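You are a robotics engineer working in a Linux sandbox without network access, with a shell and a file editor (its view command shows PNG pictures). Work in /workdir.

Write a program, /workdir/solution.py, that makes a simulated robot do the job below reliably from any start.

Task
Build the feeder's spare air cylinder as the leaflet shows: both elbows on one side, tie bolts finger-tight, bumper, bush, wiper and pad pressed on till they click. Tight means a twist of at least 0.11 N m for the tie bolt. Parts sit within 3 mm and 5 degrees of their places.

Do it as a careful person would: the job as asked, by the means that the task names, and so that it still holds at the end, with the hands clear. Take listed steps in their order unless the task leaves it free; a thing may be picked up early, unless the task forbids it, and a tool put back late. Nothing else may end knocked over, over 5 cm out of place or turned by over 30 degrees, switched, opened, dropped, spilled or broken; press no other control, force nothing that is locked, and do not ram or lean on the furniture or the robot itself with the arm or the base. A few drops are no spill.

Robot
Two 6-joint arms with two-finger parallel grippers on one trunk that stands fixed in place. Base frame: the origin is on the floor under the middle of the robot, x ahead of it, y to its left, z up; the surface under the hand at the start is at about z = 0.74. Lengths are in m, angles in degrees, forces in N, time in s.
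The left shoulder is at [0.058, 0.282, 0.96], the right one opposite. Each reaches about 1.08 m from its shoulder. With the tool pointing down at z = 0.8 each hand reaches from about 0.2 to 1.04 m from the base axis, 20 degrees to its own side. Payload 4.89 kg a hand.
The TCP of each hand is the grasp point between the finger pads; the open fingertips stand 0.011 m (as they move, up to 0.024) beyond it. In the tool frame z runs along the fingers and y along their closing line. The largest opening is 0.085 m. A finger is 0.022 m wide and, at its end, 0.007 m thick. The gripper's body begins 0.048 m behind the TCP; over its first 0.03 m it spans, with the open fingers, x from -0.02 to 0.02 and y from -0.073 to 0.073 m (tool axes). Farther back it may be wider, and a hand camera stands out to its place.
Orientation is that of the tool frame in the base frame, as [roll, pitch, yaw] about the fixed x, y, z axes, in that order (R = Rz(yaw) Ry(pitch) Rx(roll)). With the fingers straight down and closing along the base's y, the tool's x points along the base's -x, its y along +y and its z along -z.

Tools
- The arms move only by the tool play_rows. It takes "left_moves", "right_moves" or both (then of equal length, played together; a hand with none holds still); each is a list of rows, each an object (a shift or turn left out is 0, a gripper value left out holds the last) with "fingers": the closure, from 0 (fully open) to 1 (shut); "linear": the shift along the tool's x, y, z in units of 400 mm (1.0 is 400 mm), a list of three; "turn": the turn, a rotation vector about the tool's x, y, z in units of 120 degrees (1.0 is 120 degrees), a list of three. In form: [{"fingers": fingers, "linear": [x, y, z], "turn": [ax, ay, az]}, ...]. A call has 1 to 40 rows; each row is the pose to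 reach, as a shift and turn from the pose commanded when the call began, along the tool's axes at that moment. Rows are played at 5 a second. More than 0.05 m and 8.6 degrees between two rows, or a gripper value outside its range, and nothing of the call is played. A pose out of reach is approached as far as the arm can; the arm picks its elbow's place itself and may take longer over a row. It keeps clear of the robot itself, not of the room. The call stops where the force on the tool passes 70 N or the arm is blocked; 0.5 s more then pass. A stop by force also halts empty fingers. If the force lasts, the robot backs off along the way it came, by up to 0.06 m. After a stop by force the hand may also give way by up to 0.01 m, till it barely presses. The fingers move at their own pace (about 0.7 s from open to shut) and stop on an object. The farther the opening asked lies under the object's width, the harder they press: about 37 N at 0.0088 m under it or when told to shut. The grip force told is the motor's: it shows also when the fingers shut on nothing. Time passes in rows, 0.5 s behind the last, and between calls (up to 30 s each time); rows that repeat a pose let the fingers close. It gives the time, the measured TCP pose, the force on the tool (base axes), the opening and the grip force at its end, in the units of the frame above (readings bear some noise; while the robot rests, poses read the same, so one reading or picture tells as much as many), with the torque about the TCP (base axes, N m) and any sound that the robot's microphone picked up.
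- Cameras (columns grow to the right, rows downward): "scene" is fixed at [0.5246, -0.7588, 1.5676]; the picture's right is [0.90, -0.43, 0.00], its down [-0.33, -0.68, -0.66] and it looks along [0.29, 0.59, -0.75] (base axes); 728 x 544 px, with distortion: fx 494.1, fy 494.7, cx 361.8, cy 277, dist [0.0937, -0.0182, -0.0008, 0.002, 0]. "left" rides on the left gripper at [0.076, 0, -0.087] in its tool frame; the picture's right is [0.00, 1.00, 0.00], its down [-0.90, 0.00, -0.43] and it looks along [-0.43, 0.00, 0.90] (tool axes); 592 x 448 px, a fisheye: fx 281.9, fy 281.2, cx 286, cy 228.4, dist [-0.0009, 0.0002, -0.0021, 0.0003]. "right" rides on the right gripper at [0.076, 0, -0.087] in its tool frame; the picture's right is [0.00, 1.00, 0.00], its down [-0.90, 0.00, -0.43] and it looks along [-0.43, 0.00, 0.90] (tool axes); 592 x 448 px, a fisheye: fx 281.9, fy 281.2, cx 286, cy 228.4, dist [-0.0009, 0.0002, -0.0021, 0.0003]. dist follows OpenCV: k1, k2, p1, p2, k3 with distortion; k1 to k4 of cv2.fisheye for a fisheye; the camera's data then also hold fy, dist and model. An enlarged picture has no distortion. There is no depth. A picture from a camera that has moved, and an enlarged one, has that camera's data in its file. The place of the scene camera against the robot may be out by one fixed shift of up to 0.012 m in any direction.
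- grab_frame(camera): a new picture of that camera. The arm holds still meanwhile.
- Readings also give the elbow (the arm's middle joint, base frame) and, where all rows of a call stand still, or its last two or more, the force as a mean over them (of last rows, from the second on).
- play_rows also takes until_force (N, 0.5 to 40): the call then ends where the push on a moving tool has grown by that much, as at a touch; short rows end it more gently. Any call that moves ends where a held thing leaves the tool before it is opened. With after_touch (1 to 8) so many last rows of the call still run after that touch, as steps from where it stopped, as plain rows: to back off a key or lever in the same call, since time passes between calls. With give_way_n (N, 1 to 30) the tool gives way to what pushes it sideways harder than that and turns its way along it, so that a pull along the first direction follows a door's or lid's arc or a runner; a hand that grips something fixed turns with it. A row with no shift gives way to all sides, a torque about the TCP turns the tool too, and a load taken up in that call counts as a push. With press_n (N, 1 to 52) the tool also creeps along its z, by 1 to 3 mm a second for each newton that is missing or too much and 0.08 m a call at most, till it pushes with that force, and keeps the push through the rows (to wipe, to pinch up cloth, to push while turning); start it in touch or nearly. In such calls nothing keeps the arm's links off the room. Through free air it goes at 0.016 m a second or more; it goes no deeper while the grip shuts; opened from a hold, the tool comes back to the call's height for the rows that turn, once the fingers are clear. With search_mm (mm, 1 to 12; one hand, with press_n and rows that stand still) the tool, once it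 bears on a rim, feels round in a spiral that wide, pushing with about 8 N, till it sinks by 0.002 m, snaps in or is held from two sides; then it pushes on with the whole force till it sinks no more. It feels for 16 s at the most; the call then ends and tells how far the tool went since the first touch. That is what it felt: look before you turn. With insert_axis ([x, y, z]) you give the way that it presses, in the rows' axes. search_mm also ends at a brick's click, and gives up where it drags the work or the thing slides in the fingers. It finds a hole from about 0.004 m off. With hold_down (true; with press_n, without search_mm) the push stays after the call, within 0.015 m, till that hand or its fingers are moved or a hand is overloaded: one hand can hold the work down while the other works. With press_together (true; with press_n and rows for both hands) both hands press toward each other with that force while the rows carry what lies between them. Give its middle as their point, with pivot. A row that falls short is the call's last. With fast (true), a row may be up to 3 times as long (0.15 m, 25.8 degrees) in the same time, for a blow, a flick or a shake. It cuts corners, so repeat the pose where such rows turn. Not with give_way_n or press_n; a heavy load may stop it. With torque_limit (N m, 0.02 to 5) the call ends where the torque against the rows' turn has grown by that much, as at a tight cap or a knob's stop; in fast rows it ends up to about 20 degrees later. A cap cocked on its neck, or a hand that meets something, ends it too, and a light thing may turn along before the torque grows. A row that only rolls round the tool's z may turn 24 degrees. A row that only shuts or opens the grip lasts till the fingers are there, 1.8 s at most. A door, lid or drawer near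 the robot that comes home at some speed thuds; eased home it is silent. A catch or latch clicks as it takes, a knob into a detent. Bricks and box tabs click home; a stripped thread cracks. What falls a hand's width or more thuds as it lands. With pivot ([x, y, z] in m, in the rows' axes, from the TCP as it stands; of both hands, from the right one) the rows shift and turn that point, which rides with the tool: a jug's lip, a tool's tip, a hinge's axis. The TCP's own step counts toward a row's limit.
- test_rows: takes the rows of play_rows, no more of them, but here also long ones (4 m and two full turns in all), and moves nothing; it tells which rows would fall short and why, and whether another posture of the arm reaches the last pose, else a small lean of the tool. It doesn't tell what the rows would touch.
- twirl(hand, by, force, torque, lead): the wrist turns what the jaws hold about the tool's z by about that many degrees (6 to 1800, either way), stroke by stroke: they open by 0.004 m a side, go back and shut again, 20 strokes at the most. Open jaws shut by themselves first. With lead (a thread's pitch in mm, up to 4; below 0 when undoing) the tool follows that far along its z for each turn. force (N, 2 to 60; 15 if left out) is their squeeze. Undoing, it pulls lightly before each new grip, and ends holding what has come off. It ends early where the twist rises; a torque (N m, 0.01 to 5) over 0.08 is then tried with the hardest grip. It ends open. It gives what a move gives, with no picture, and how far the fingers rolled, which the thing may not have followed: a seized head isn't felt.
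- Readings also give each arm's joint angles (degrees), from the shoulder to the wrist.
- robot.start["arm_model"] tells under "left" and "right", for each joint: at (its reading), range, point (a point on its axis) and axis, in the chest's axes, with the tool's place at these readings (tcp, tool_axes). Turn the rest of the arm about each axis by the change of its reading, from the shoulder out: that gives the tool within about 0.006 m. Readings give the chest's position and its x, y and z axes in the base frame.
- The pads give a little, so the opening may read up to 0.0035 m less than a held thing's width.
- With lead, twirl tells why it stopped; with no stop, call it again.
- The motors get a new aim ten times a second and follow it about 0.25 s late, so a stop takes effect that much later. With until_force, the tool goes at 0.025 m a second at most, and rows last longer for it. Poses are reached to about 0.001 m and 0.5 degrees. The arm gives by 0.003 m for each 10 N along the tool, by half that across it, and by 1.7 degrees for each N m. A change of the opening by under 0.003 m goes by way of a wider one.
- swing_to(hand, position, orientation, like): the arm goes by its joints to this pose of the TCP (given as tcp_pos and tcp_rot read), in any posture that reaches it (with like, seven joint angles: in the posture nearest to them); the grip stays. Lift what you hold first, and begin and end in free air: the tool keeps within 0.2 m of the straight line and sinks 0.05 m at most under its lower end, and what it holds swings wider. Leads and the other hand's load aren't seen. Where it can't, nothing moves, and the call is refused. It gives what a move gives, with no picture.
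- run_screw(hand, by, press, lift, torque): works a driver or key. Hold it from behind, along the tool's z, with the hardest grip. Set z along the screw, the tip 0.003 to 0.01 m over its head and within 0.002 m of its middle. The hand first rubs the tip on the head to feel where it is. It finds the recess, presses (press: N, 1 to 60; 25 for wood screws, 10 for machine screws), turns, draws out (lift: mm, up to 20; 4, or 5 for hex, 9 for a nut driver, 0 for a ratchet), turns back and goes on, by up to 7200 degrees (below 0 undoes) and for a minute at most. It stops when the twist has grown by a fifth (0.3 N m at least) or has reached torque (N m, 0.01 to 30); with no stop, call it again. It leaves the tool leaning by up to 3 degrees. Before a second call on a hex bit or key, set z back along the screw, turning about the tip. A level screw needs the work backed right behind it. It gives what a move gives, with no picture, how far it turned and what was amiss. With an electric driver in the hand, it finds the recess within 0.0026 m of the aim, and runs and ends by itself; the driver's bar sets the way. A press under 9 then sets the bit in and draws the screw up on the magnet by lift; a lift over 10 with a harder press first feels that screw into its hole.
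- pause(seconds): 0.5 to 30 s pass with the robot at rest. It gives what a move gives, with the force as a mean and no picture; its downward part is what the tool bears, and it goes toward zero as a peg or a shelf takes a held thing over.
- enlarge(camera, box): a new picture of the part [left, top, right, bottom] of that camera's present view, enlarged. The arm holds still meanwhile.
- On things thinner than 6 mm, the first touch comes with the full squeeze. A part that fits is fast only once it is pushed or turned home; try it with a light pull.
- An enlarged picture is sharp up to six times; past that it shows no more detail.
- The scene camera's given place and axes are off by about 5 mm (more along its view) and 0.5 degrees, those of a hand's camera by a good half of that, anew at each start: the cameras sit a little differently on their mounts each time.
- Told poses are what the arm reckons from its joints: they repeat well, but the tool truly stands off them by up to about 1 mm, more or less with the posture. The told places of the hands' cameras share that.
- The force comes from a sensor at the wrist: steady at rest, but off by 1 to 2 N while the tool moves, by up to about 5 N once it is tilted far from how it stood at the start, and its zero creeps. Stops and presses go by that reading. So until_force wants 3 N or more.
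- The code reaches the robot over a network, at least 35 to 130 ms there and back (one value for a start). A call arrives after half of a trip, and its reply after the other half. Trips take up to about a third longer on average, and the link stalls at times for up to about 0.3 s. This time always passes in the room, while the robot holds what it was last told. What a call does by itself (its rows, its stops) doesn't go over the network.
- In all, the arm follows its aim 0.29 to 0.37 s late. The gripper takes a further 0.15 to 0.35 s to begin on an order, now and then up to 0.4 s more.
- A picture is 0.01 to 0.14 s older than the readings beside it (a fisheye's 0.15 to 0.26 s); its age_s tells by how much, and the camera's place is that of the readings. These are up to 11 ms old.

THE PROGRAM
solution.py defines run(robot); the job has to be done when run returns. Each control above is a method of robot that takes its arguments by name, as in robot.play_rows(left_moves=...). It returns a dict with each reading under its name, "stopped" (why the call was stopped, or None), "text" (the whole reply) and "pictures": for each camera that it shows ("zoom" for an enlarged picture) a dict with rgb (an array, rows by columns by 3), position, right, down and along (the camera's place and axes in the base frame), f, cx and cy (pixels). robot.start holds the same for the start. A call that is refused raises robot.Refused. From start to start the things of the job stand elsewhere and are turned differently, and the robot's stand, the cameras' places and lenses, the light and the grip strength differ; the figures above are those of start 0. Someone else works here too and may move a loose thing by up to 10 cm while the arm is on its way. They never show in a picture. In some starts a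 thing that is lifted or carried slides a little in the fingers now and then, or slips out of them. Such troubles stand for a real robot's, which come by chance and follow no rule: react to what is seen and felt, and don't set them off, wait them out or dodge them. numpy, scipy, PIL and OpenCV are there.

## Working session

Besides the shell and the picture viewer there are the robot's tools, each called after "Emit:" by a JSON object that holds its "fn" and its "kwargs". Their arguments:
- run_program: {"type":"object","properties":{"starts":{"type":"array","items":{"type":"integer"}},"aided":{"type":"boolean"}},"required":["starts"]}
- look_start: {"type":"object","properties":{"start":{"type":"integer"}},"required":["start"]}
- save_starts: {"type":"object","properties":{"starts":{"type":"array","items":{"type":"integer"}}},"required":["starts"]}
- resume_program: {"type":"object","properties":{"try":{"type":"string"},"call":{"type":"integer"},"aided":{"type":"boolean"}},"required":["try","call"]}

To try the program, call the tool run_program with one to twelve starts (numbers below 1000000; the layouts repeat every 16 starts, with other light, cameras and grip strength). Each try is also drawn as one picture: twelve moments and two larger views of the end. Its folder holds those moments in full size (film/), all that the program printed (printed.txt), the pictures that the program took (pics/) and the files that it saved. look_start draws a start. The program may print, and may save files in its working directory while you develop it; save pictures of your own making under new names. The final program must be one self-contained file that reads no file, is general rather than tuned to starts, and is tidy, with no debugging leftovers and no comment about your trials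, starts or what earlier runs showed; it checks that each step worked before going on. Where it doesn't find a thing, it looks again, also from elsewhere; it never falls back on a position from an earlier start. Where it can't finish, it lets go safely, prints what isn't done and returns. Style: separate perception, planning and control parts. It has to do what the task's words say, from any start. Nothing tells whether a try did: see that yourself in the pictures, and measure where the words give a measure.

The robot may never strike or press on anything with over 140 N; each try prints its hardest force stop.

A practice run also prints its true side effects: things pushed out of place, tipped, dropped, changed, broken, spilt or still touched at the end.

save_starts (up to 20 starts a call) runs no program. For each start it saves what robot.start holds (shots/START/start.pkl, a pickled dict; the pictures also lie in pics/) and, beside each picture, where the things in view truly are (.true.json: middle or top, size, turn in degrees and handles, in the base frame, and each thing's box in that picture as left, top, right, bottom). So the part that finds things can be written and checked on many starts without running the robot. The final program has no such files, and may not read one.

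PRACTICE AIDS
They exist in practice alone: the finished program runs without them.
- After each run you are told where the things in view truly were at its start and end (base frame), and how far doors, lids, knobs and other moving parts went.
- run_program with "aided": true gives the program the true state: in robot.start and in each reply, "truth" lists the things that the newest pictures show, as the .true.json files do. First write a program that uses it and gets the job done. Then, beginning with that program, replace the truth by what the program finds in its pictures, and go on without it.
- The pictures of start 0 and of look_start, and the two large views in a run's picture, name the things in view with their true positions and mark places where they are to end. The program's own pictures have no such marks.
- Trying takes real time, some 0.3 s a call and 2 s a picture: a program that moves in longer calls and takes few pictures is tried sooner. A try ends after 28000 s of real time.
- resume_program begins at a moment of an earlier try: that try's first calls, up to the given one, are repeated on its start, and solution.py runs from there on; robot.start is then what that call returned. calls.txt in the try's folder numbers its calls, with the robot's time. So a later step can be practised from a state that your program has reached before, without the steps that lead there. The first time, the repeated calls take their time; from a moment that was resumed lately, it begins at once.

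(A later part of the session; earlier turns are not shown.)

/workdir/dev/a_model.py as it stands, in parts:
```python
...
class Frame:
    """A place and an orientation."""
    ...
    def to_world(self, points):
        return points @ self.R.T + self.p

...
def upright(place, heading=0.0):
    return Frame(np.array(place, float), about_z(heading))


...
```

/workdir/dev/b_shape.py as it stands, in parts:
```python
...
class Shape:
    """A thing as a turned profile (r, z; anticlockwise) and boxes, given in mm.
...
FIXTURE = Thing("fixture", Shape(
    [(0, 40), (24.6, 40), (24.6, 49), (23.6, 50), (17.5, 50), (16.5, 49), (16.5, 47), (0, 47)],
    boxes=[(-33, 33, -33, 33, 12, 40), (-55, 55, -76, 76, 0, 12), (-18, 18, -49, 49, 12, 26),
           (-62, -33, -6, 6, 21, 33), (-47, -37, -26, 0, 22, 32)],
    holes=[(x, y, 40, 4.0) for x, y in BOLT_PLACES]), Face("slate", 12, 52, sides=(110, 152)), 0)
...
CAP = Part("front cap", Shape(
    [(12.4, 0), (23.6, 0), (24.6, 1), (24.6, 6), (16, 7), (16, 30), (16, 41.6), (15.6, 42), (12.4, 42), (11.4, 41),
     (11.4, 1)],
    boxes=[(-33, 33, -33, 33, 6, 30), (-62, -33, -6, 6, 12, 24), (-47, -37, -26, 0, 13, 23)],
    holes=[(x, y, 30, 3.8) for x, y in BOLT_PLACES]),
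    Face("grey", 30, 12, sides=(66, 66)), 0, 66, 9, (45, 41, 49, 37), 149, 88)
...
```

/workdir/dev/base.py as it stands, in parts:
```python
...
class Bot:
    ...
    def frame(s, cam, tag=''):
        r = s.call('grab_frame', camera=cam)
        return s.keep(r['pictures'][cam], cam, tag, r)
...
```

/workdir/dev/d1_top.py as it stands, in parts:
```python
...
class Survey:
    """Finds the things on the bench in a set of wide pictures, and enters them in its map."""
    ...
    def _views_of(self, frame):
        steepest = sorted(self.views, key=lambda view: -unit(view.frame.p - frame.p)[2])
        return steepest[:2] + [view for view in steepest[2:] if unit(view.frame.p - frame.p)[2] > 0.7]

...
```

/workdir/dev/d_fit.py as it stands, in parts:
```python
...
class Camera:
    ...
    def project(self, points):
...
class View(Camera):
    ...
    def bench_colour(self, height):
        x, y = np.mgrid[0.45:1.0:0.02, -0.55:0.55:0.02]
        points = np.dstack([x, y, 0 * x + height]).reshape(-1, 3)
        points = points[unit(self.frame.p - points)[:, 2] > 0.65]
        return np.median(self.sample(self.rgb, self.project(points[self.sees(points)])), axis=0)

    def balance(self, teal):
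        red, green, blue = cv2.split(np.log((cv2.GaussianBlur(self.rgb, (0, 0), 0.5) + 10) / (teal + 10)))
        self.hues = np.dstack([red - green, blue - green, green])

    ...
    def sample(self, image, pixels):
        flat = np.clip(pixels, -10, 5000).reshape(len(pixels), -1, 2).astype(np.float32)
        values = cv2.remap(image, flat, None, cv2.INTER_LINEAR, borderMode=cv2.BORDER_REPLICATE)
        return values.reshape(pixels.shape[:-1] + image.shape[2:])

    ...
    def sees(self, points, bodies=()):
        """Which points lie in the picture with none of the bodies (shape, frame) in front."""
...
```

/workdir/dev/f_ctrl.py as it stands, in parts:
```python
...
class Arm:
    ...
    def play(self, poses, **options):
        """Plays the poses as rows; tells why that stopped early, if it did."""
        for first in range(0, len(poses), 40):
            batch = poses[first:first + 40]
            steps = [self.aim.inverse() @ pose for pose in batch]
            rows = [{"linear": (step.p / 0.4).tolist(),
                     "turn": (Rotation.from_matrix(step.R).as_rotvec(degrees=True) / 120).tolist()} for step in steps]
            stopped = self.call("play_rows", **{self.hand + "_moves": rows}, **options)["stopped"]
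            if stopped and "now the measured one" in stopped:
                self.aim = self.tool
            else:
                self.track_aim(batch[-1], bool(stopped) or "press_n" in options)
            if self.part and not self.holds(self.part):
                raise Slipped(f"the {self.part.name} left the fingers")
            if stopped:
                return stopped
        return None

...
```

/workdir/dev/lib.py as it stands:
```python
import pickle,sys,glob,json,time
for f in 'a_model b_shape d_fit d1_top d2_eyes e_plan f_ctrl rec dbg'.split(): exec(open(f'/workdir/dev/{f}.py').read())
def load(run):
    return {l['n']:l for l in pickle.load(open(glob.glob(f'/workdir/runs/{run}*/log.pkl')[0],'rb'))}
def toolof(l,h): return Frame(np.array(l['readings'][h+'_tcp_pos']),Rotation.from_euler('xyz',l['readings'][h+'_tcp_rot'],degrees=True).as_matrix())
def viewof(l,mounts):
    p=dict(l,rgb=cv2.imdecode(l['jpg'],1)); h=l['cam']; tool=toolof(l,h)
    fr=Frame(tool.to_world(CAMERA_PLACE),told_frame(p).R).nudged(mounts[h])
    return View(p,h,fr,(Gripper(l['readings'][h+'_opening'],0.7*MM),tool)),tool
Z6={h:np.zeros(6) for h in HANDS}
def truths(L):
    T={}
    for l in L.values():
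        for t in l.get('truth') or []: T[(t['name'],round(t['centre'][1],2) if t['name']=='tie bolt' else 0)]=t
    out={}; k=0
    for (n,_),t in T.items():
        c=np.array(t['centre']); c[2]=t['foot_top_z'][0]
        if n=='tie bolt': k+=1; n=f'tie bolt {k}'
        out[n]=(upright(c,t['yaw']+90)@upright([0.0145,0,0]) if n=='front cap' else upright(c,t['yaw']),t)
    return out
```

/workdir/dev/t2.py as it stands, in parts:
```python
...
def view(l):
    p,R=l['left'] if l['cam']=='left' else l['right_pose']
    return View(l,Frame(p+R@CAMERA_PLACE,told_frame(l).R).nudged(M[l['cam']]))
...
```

View /workdir/pics/m.png

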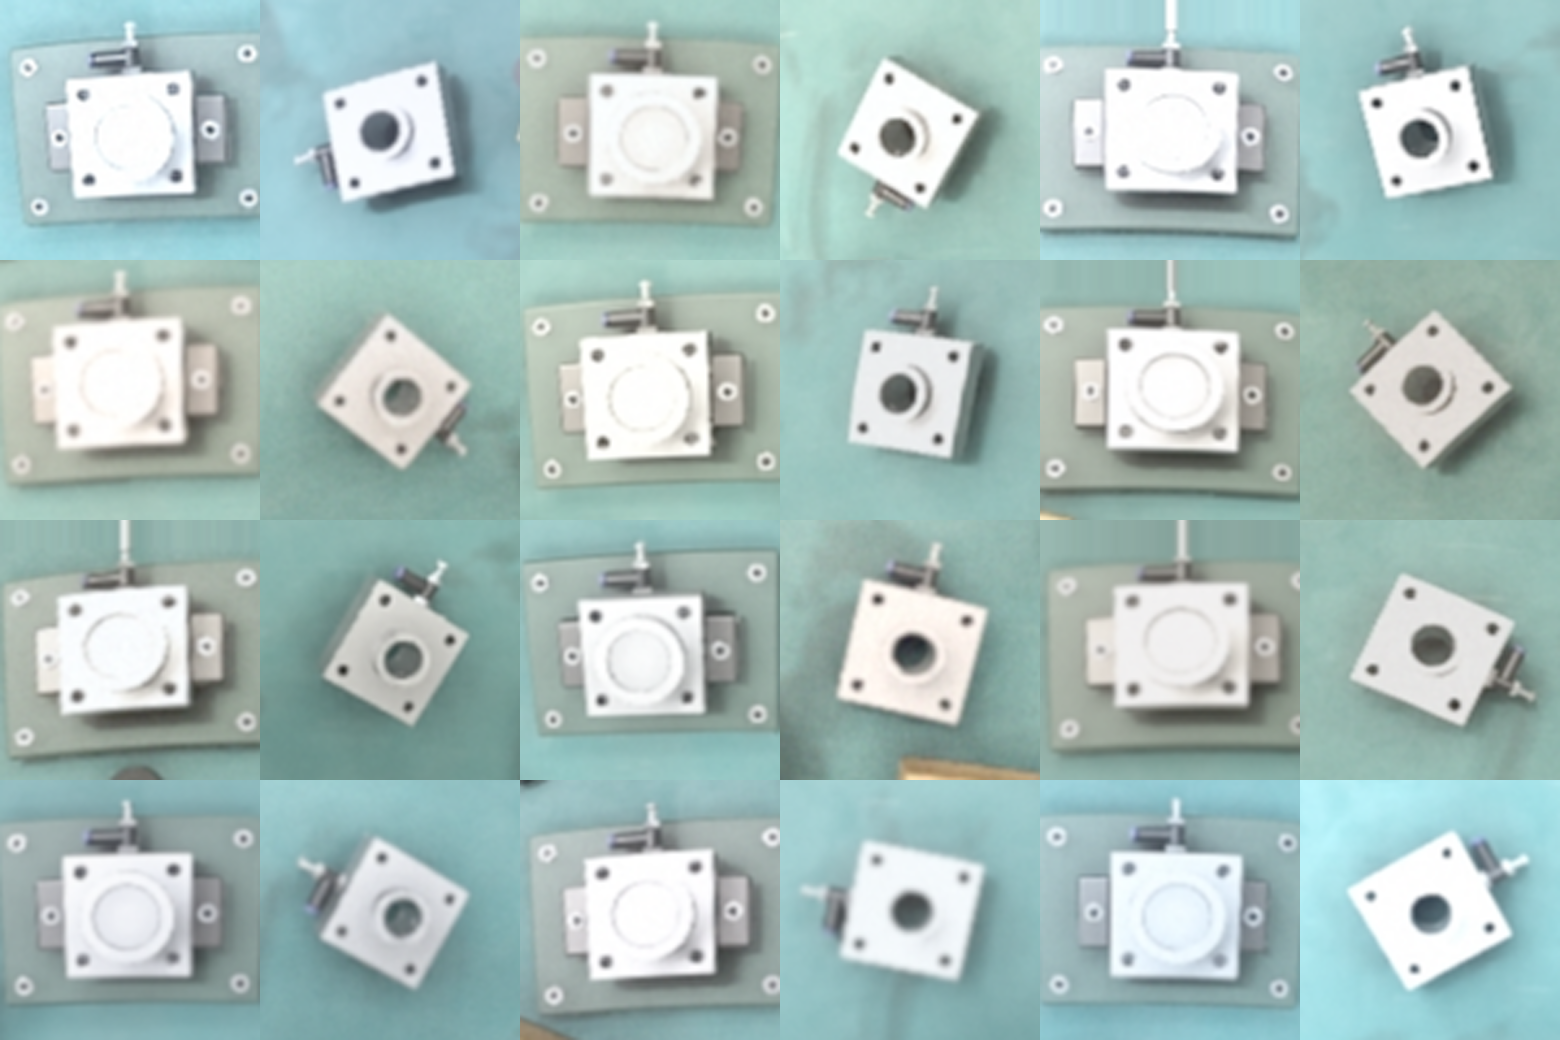

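```bash
cd /workdir/dev && cat > t5.py <<'E'
exec(open('/workdir/dev/lib.py').read())
def stem_shown(view, thing, frame):
    (tip, _), _, heights = thing.shape.boxes[-2]
    y, x = np.mgrid[-0.01:0.01:21j, tip:tip + 0.011:6j]
    points = frame.to_world(np.dstack([x, y, 0 * x + heights.mean()]))
    if view.sees(points[10], [(Shape.__new__(Shape), frame)][:0]).mean() < 0.9: return None
    light = view.sample(view.hues, view.project(points)).mean(1) @ [2, 0, 1]
    return (light[6:15] - np.maximum(light[:9], light[12:])).max()
for r in sorted(glob.glob('/workdir/runs/027_*')):
    L=load(r.split('/')[-1]); V=[viewof(l,Z6)[0] for l in L.values()]
    for v in V: v.balance(v.bench_colour(.74))
    M=pickle.load(open(r+'/map.pkl','rb')); out=[]
    for th in (FIXTURE,CAP):
        f=Frame(*M['places'][th.name]); 
        if th is FIXTURE: f=upright(f.p)
        vs=Survey._views_of(type('S',(),dict(views=V)),f)
        for t in ((0,180) if th is FIXTURE else (0,90,180,270)):
            g=f@upright([0,0,0],t)
            s=[stem_shown(v,th,g) for v in vs]; s=[a for a in s if a is not None]
            out.append(f'{np.mean(s):.2f}({len(s)})')
        out.append('|')
    print(r[-2:],*out)
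E
python3 t5.py
```

```text
16 0.64(6) -0.01(6) | 0.51(2) -0.01(2) 0.01(2) -0.01(2) |
17 0.62(4) -0.01(5) | 0.48(3) 0.01(3) -0.01(2) 0.01(2) |
18 0.84(2) 0.01(4) | 0.71(3) 0.01(4) -0.00(4) 0.01(3) |
19 0.34(4) -0.00(6) | 0.53(3) 0.00(2) 0.01(2) 0.01(3) |
20 0.55(6) -0.00(6) | 0.61(2) -0.01(2) -0.01(2) -0.01(2) |
21 0.75(2) 0.00(4) | 0.57(2) -0.02(3) 0.00(3) -0.00(3) |
22 0.70(3) 0.02(6) | 0.76(2) -0.00(2) 0.01(3) -0.00(3) |
23 0.54(4) 0.00(4) | 0.59(3) 0.00(3) -0.04(3) -0.00(3) |
24 0.65(3) -0.01(6) | 0.77(2) 0.00(2) 0.00(2) 0.00(2) |
25 0.63(4) -0.00(5) | 0.62(2) 0.01(3) 0.01(2) -0.01(2) |
26 0.50(4) -0.01(6) | 0.43(2) -0.01(2) 0.00(2) -0.01(2) |
30 0.51(4) 0.00(5) | 0.32(3) -0.00(3) 0.01(3) -0.01(3) |
```

```bash
cd /workdir && grep "torque_limit" runs/024_start11/trace.txt | sed -n '18,40p' | sed -e 's/play_rows //; s/\[0\.6[^]]*\]//' | cut -c1-200; grep twirl runs/024_start11/trace.txt | tail -8 | sed -e 's/\[0\.6[^]]*\]//' | cut -c1-420; cd dev; python3 - <<'E'
exec(open('/workdir/dev/lib.py').read())
for r in sorted(glob.glob('/workdir/runs/027_*'))[:5]:
    L=load(r.split('/')[-1]); V=[viewof(l,Z6)[0] for l in L.values()]
    print(*[v.bench_colour(.74).round() for v in V])
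E
```

```text
351 {'torque_limit': 0.14} r n=8 t=606.0  [-179.8, 0.2, -166.8] F[-4.1, 1.8, 0.2] T[-0.07, -0.11, 0.02] o=0.0148 g=29.9 
355 {'torque_limit': 0.14} r n=8 t=614.5  [180.0, 0.1, -166.7] F[-3.8, 1.8, 0.2] T[-0.07, -0.14, 0.01] o=0.0148 g=30.4 
360 {'torque_limit': 0.14} r n=8 t=622.8  [-180.0, 0.1, -166.8] F[-0.4, 0.4, 0.2] T[-0.05, -0.06, 0.01] o=0.0148 g=29.5 
364 {'torque_limit': 0.14} r n=8 t=630.6  [-179.9, 0.0, -167.0] F[-0.9, -0.2, -0.3] T[0.0, -0.14, 0.0] o=0.0148 g=29.4 
368 {'torque_limit': 0.14} r n=8 t=638.6  [179.9, 0.0, -166.7] F[-0.4, 0.3, 0.2] T[-0.05, -0.06, 0.01] o=0.0148 g=29.9 
372 {'torque_limit': 0.14} r n=8 t=647.3  [-179.9, 0.1, -154.9] F[-1.0, -0.4, 0.1] T[0.06, -0.14, -0.04] o=0.0148 g=29.7 stopped in row 8 (right hand): the torque grew by the amount asked; the command
377 {'torque_limit': 0.24000000000000002} r n=8 t=656.3  [-179.9, 0.0, -166.1] F[-0.4, 0.1, 0.3] T[-0.04, -0.09, 0.15] o=0.0148 g=29.6 
381 {'torque_limit': 0.24000000000000002} r n=8 t=665.3  [179.9, 0.0, -166.4] F[-0.9, 0.4, 0.1] T[-0.03, -0.13, 0.13] o=0.0148 g=30.1 
385 {'torque_limit': 0.24000000000000002} r n=8 t=674.7  [179.8, -0.2, -166.7] F[-3.5, 2.3, -0.3] T[-0.06, -0.13, 0.11] o=0.0148 g=29.7 
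389 {'torque_limit': 0.24000000000000002} r n=8 t=683.8  [179.9, -0.1, -166.8] F[-0.2, 1.5, -0.1] T[-0.07, -0.14, 0.11] o=0.0148 g=29.9 
394 {'torque_limit': 0.24000000000000002} r n=8 t=693.0  [-179.8, 0.0, -166.6] F[-1.2, 0.4, -0.1] T[0.0, -0.14, 0.1] o=0.0148 g=29.5 
398 {'torque_limit': 0.24000000000000002} r n=8 t=702.1  [-179.9, -0.1, -166.8] F[-1.1, 0.8, 0.4] T[-0.15, -0.12, 0.09] o=0.0148 g=30.0 
402 {'torque_limit': 0.24000000000000002} r n=8 t=710.9  [-180.0, 0.2, -166.9] F[-2.4, 3.1, -0.2] T[-0.03, -0.02, 0.08] o=0.0148 g=29.7 
406 {'torque_limit': 0.24000000000000002} r n=8 t=720.0  [179.8, 0.1, -166.8] F[-2.8, 2.3, -0.4] T[-0.09, -0.07, 0.07] o=0.0148 g=29.8 
410 {'torque_limit': 0.24000000000000002} r n=8 t=729.9  [-179.8, -0.1, -166.9] F[-0.9, 0.9, -0.2] T[-0.12, -0.12, 0.07] o=0.0148 g=30.1 
414 {'torque_limit': 0.24000000000000002} r n=8 t=738.5  [-179.9, 0.0, -166.6] F[-0.9, 1.3, -0.2] T[-0.16, -0.08, 0.08] o=0.0148 g=30.2 
418 {'torque_limit': 0.24000000000000002} r n=8 t=747.2  [180.0, -0.1, -166.9] F[-0.7, 0.4, 0.2] T[-0.07, -0.11, 0.09] o=0.0148 g=29.8 
422 {'torque_limit': 0.24000000000000002} r n=8 t=755.8  [179.9, -0.1, -166.5] F[-0.7, 0.7, -0.1] T[-0.1, -0.06, 0.09] o=0.0148 g=30.1 
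427 {'torque_limit': 0.24000000000000002} r n=8 t=765.2  [-179.9, 0.0, -166.6] F[-0.3, 0.4, 0.0] T[-0.08, -0.06, 0.1] o=0.0148 g=29.8 
431 {'torque_limit': 0.24000000000000002} r n=8 t=774.5  [-179.9, 0.0, -166.7] F[-0.6, 0.5, -0.5] T[-0.09, -0.09, 0.09] o=0.0148 g=29.9 
435 {'torque_limit': 0.24000000000000002} r n=8 t=783.3  [180.0, 0.0, -166.8] F[-0.5, 0.5, 0.0] T[-0.09, -0.08, 0.1] o=0.0148 g=30.3 
439 {'torque_limit': 0.24000000000000002} r n=8 t=791.9  [-179.9, 0.0, -166.8] F[-0.9, 0.3, 0.1] T[-0.09, -0.14, 0.1] o=0.0148 g=30.3 
443 {'torque_limit': 0.24000000000000002} r n=8 t=800.5  [-179.9, 0.0, -166.6] F[-0.8, 0.4, 0.2] T[-0.09, -0.11, 0.11] o=0.0148 g=29.7 
518 twirl {'hand': 'right', 'by': 64, 'lead': 1.0, 'torque': 0.24000000000000002} r n=0 t=1186.2  [-179.9, 0.1, 103.4] F[-1.0, 0.2, -0.5] T[-0.02, -0.15, -0.01] o=0.0228 g=0.0 fingers rolled: 64.0 | strokes: 2
520 twirl {'hand': 'right', 'by': 64, 'lead': 1.0, 'torque': 0.24000000000000002} r n=0 t=1198.9  [-179.9, -0.1, 102.8] F[-1.3, 0.0, -0.7] T[-0.02, -0.19, -0.01] o=0.0228 g=0.0 fingers rolled: 64.0 | strokes: 2
522 twirl {'hand': 'right', 'by': 64, 'lead': 1.0, 'torque': 0.24000000000000002} r n=0 t=1211.7  [179.9, 0.0, 103.1] F[-1.5, 0.3, -0.1] T[-0.05, -0.22, -0.01] o=0.0228 g=0.0 fingers rolled: 64.0 | strokes: 2
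525 twirl {'hand': 'right', 'by': 64, 'lead': 1.0, 'torque': 0.24000000000000002} r n=0 t=1224.3  [-179.9, 0.0, 103.4] F[-1.4, 0.2, -0.5] T[-0.05, -0.21, -0.01] o=0.0228 g=0.1 fingers rolled: 64.0 | strokes: 2
527 twirl {'hand': 'right', 'by': 64, 'lead': 1.0, 'torque': 0.24000000000000002} r n=0 t=1237.0  [179.9, -0.1, 103.1] F[-1.9, 0.3, -0.5] T[-0.04, -0.29, 0.01] o=0.0228 g=0.1 fingers rolled: 64.0 | strokes: 2
529 twirl {'hand': 'right', 'by': 64, 'lead': 1.0, 'torque': 0.24000000000000002} r n=0 t=1248.9  [-180.0, 0.0, 102.8] F[-1.1, 0.2, -0.6] T[-0.02, -0.18, 0.0] o=0.0228 g=0.2 fingers rolled: 64.0 | strokes: 2
531 twirl {'hand': 'right', 'by': 64, 'lead': 1.0, 'torque': 0.24000000000000002} r n=0 t=1260.8  [179.8, 0.2, 103.3] F[-1.1, 0.2, -1.0] T[-0.05, -0.16, 0.0] o=0.0228 g=0.0 fingers rolled: 64.0 | strokes: 2
533 twirl {'hand': 'right', 'by': 64, 'lead': 1.0, 'torque': 0.24000000000000002} r n=0 t=1272.9  [-179.8, -0.1, 103.2] F[-1.5, -0.1, -0.7] T[0.02, -0.23, -0.01] o=0.0228 g=0.1 fingers rolled: 64.0 | strokes: 2
[113. 173. 180.] [107. 159. 161.] [127. 193. 197.] [116. 171. 180.] [108. 160. 171.] [112. 164. 174.]
[124. 171. 159.] [121. 164. 150.] [136. 184. 167.] [147. 199. 183.] [119. 163. 149.] [139. 188. 173.]
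[119. 174. 173.] [107. 156. 158.] [134. 187. 186.] [136. 192. 186.] [115. 161. 153.] [129. 179. 175.]
[125. 167. 151.] [128. 167. 152.] [133. 171. 153.] [136. 178. 164.] [127. 168. 154.] [130. 173. 161.]
[129. 183. 167.] [126. 175. 162.] [136. 185. 166.] [125. 176. 169.] [109. 152. 145.] [112. 156. 150.]
```

```bash
cd /workdir && cut -c1-150 runs/021_start11/printed.txt | grep -v "rod top\|level" | sed "s/\[('.*//" | head -75; cut -c1-150 runs/025_start11/printed.txt | sed "s/\[('.*//"
```

```text
[34] PLAN green seal left [45. -0. -3.] [-29.91  -0.     7.  ] 0.03 0.04 15.4
[38]  seen d=[-0.87 -0.51  1.34] r=[-0.43  0.05  0.04] 0.92 112 
[42]  gripped 0.0068 [-0.3  0.   0.2] True
[46]  in hand, free d=[-0.12  0.29  0.29] r=[0.39 0.17 0.01] 0.98 91 0.0068 
[48]  down True d=[ 0.09  0.51 11.22] r=[ 0.03 -0.08  0.11] [ 0.2 -0.2  1.7] 0
[52]  placed d=[-0.44  0.18  0.43] r=[-0. -0. -0.] 0.92 97 
[52] PLAN black cushion left [-120.   -0.    0.] [-29.91  -0.     0.  ] 0.57 0.05 0.2
[56]  seen d=[ 0.6  -0.36  0.  ] r=[-0.    0.   -0.03] 0.92 83 
[59]  gripped 0.0316 [0.1 0.  0.4] True
[63]  in hand, free d=[0.55 0.08 1.04] r=[ 0.17 -0.08  0.  ] 1.0 60 0.0316 
[65]  down True d=[0.34 0.04 0.21] r=[0.19 0.12 0.31] [0.3 0.1 0.8] 0
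[66]  pressed d=[0.27 0.01 0.01] r=[-0.09  0.05  0.31] [-3.1  2.1 13.1] 0
[70]  placed d=[0.13 0.79 0.2 ] r=[-0.  0.  0.] 0.91 71 
[70] PLAN piston rod left [-30.  25.   0.] [-29.91  25.     0.  ] 0.0 0.0 0.1
[74]  seen d=[-0.22  0.01  0.  ] r=[-0.    0.    0.01] 0.91 240 
[77]  gripped 0.0156 [-0.8 -0.2 -0.2] True
[81]  in hand, free d=[ 0.29 -0.11  0.29] r=[0.09 0.36 0.  ] 0.89 206 0.0156 
[83]  down False d=[ 0.35 -0.33 -0.15] r=[-0.15 -0.06 -0.19] [-0.5 -0.7  3.8] 0
[87]  placed d=[-0.17 -0.07 -0.06] r=[-0.  0.  0.] 0.86 227 
[87] PLAN brown sensing ring left [-30.  45.  -0.] [-44.91  45.     0.  ] 0.03 0.59 0.3
[91]  seen d=[-0.52  0.6   0.  ] r=[-0.   -0.   -0.02] 0.9 91 
[94]  gripped 0.0428 [-1.1 -0.8 -0.8] True
[98]  in hand, free d=[-0.14  0.84  0.49] r=[-0.03 -0.02 -0.  ] 0.96 68 0.0428 
[102]  down True d=[-0.1   0.03 -0.17] r=[-0.05 -0.09  0.11] [-1.3 -0.7  0.8] 0
[103]  pressed d=[-0.07  0.05 -0.31] r=[-0.19 -0.47  0.08] [-2.6 -0.1 11.5] 0
[107]  placed d=[ 0.07  0.5  -0.23] r=[-0. -0. -0.] 0.95 80 
[107] PLAN orange bumper left [ 0. 45.  0.] [ 0.09 45.    0.  ] 0.06 0.71 0.3
[111]  seen d=[1.   0.72 0.  ] r=[-0.   -0.   -0.02] 0.99 86 
[114]  gripped 0.0392 [-0.7 -1.2 -0.6] True
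[118]  in hand, free d=[-0.78  0.61  1.07] r=[ 1.79 -0.25 -0.  ] 0.95 57 0.0392 
[122]  down True d=[ 0.35 -0.63  0.83] r=[ 0.07 -0.1  -0.12] [-0.6 -1.1  0.4] 0
[123]  pressed d=[ 0.71 -0.58  0.58] r=[-0.07 -0.5  -0.06] [-0.8  0.  11.7] 0
[124]  pressed 20 d=[ 0.93 -0.57  0.53] r=[-0.07 -0.8   0.04] [-1.6  0.5 18.7] 0
[125]  pressed 30 d=[ 1.03 -0.45  0.4 ] r=[-0.35 -1.3   0.25] [ 0.1  0.6 30.2] 0
[126]  pressed 40 d=[ 1.03 -0.45  0.28] r=[-0.35 -1.8   0.25] [-0.7  1.  40.1] 0
[130]  placed d=[-0.44 -0.14  1.15] r=[-0. -0. -0.] 0.96 73 
[130] PLAN white stop tube left [ 0. 45.  0.] [-29.91  45.     0.  ] 0.61 1.12 1.0
[134]  seen d=[0.1  0.71 0.  ] r=[-0.   -0.   -0.03] 0.81 81 
[137]  gripped 0.026 [-0.8 -1.  -0.6] True
[141]  in hand, free d=[0.17 0.84 0.22] r=[ 0.3  -0.94  0.  ] 0.77 44 0.026 
[145]  down True d=[ 0.11 -0.31  0.03] r=[ 0.07 -0.1   0.08] [-0.5 -1.2  0.9] 0
[146]  pressed d=[ 0.35 -0.44 -0.43] r=[ 0.14 -0.4   0.15] [-0.5 -0.9 12.2] 0
[150]  placed d=[-0.06  0.02 -1.57] r=[-0. -0.  0.] 0.78 53 
[150] PLAN barrel left [-45.  45.   0.] [-14.91  45.     0.  ] 0.0 0.21 0.3
[154]  seen d=[-0.06  0.48  0.  ] r=[ 0.    0.   -0.47] 0.89 213 
[157]  gripped 0.0564 [-1.5 -0.7 -0.2] True
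[161]  in hand, free d=[0.28 0.04 0.23] r=[-0.41 -0.07 -0.  ] 0.97 175 0.0564 
[166]  down True d=[ 0.12 -0.12  0.04] r=[-0.09 -0.19  0.18] [-0.8 -0.9 -0.3] 0
[167]  pressed d=[ 0.19 -0.06 -0.05] r=[-0.06 -0.36  0.22] [-3.8  0.9 11.1] 0
[171]  placed d=[-0.57  0.14 -0.11] r=[-0. -0. -0.] 0.99 222 
[171] PLAN front cap right [106.  45.   0.] [ 0.09 45.    0.  ] 0.73 0.33 0.0
[176]  seen d=[ 0.05 -0.09  0.  ] r=[-0.   -0.   -0.32] 0.63 156 
[179]  gripped 0.066 [-1.2  0.6  0.3] True
[183]  in hand, free d=[-0.57 -0.32  0.45] r=[ 0.28 -0.17 -0.86] 0.61 131 0.066 
[187]  down True d=[ 0.41 -0.33  2.12] r=[-0.07 -0.1  -0.18] [ 0.3 -1.8 -0.5] 0
[188]  pressed d=[ 0.36 -0.33  2.03] r=[-0.07 -0.2  -0.18] [-0.5 -2.3  9.9] 0
[192]  placed d=[-0.21 -0.46  1.94] r=[ 0.   -0.    0.01] 0.89 216 
[278] PLAN flanged bush right [ 0. -0.  0.] [ 0.09 -0.    0.  ] 0.0 1.09 0.3
[282]  seen d=[-0.1  -0.55  0.  ] r=[ 0.    0.   -0.01] 0.76 71
[285]  gripped 0.0284 [-0.3  0.1  0.1] True
[289]  in hand, free d=[-0.57 -0.02  1.01] r=[ 0.08  0.12 -0.  ] 0.71 54 0.0284 
[291]  down True d=[ 0.71 -0.07  2.21] r=[0.   0.   0.01] [-0.3  0.3 -0.9] 1
[295]  placed d=[-0.16 -0.29  1.49] r=[ 0. -0. -0.] 0.85 51 
[295] PLAN blue wiper left [-15.  -0.   0.] [ 0.09 -0.    0.  ] 0.0 0.86 0.2
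[300]  seen d=[0.92 0.71 0.  ] r=[-0.   -0.   -0.02] 0.98 83
[303]  gripped 0.0296 [0.4 0.2 0.8] True
[307]  in hand, free d=[-0.25  0.86  2.79] r=[ 3.18 -1.78 -0.01] 0.96 68 0.0292 
[309]  down True d=[0.59 0.35 4.1 ] r=[-0.04 -0.29 -0.08] [0.1 0.2 1.9] 0
[310]  pressed 4 d=[0.64 0.37 4.  ] r=[ 0.03 -0.41 -0.08] [-0.1  0.2  4.8] 0
[311]  pressed 7 d=[0.61 0.28 3.8 ] r=[ 0.03 -0.41 -0.08] [-0.3  0.3  6.5] 0
[312]  pressed 10 d=[0.17 0.44 3.2 ] r=[ 0.1  -0.53 -0.08] [-1.   0.6 10.6] 0
[313]  pressed 14 d=[0.07 0.43 3.1 ] r=[ 0.   -0.5  -0.08] [-1.1  0.8 12.7] 1
[317]  placed d=[-0.16  0.02  2.9 ] r=[-0. -0. -0.] 0.98 61 
[317] PLAN red pusher pad right [ 0. -0.  0.] [15.09 -0.    0.  ] 0.0 0.0 0.4
[322]  seen d=[-0.14  0.39  0.  ] r=[ 0.  0. -0.] 0.76 55
[325]  gripped 0.0396 [0.2 0.  0.4] True
[329]  in hand, free d=[-0.73 -0.2   1.34] r=[-0.25  0.53 -0.  ] 1.0 44 0.0396 
[331]  down True d=[-0.3  -0.12  1.25] r=[-0.05  0.03  0.11] [-0.4  0.3  0.8] 1
[335]  placed d=[ 0.19 -0.6   1.09] r=[0. 0. 0.] 1.0 72 
```

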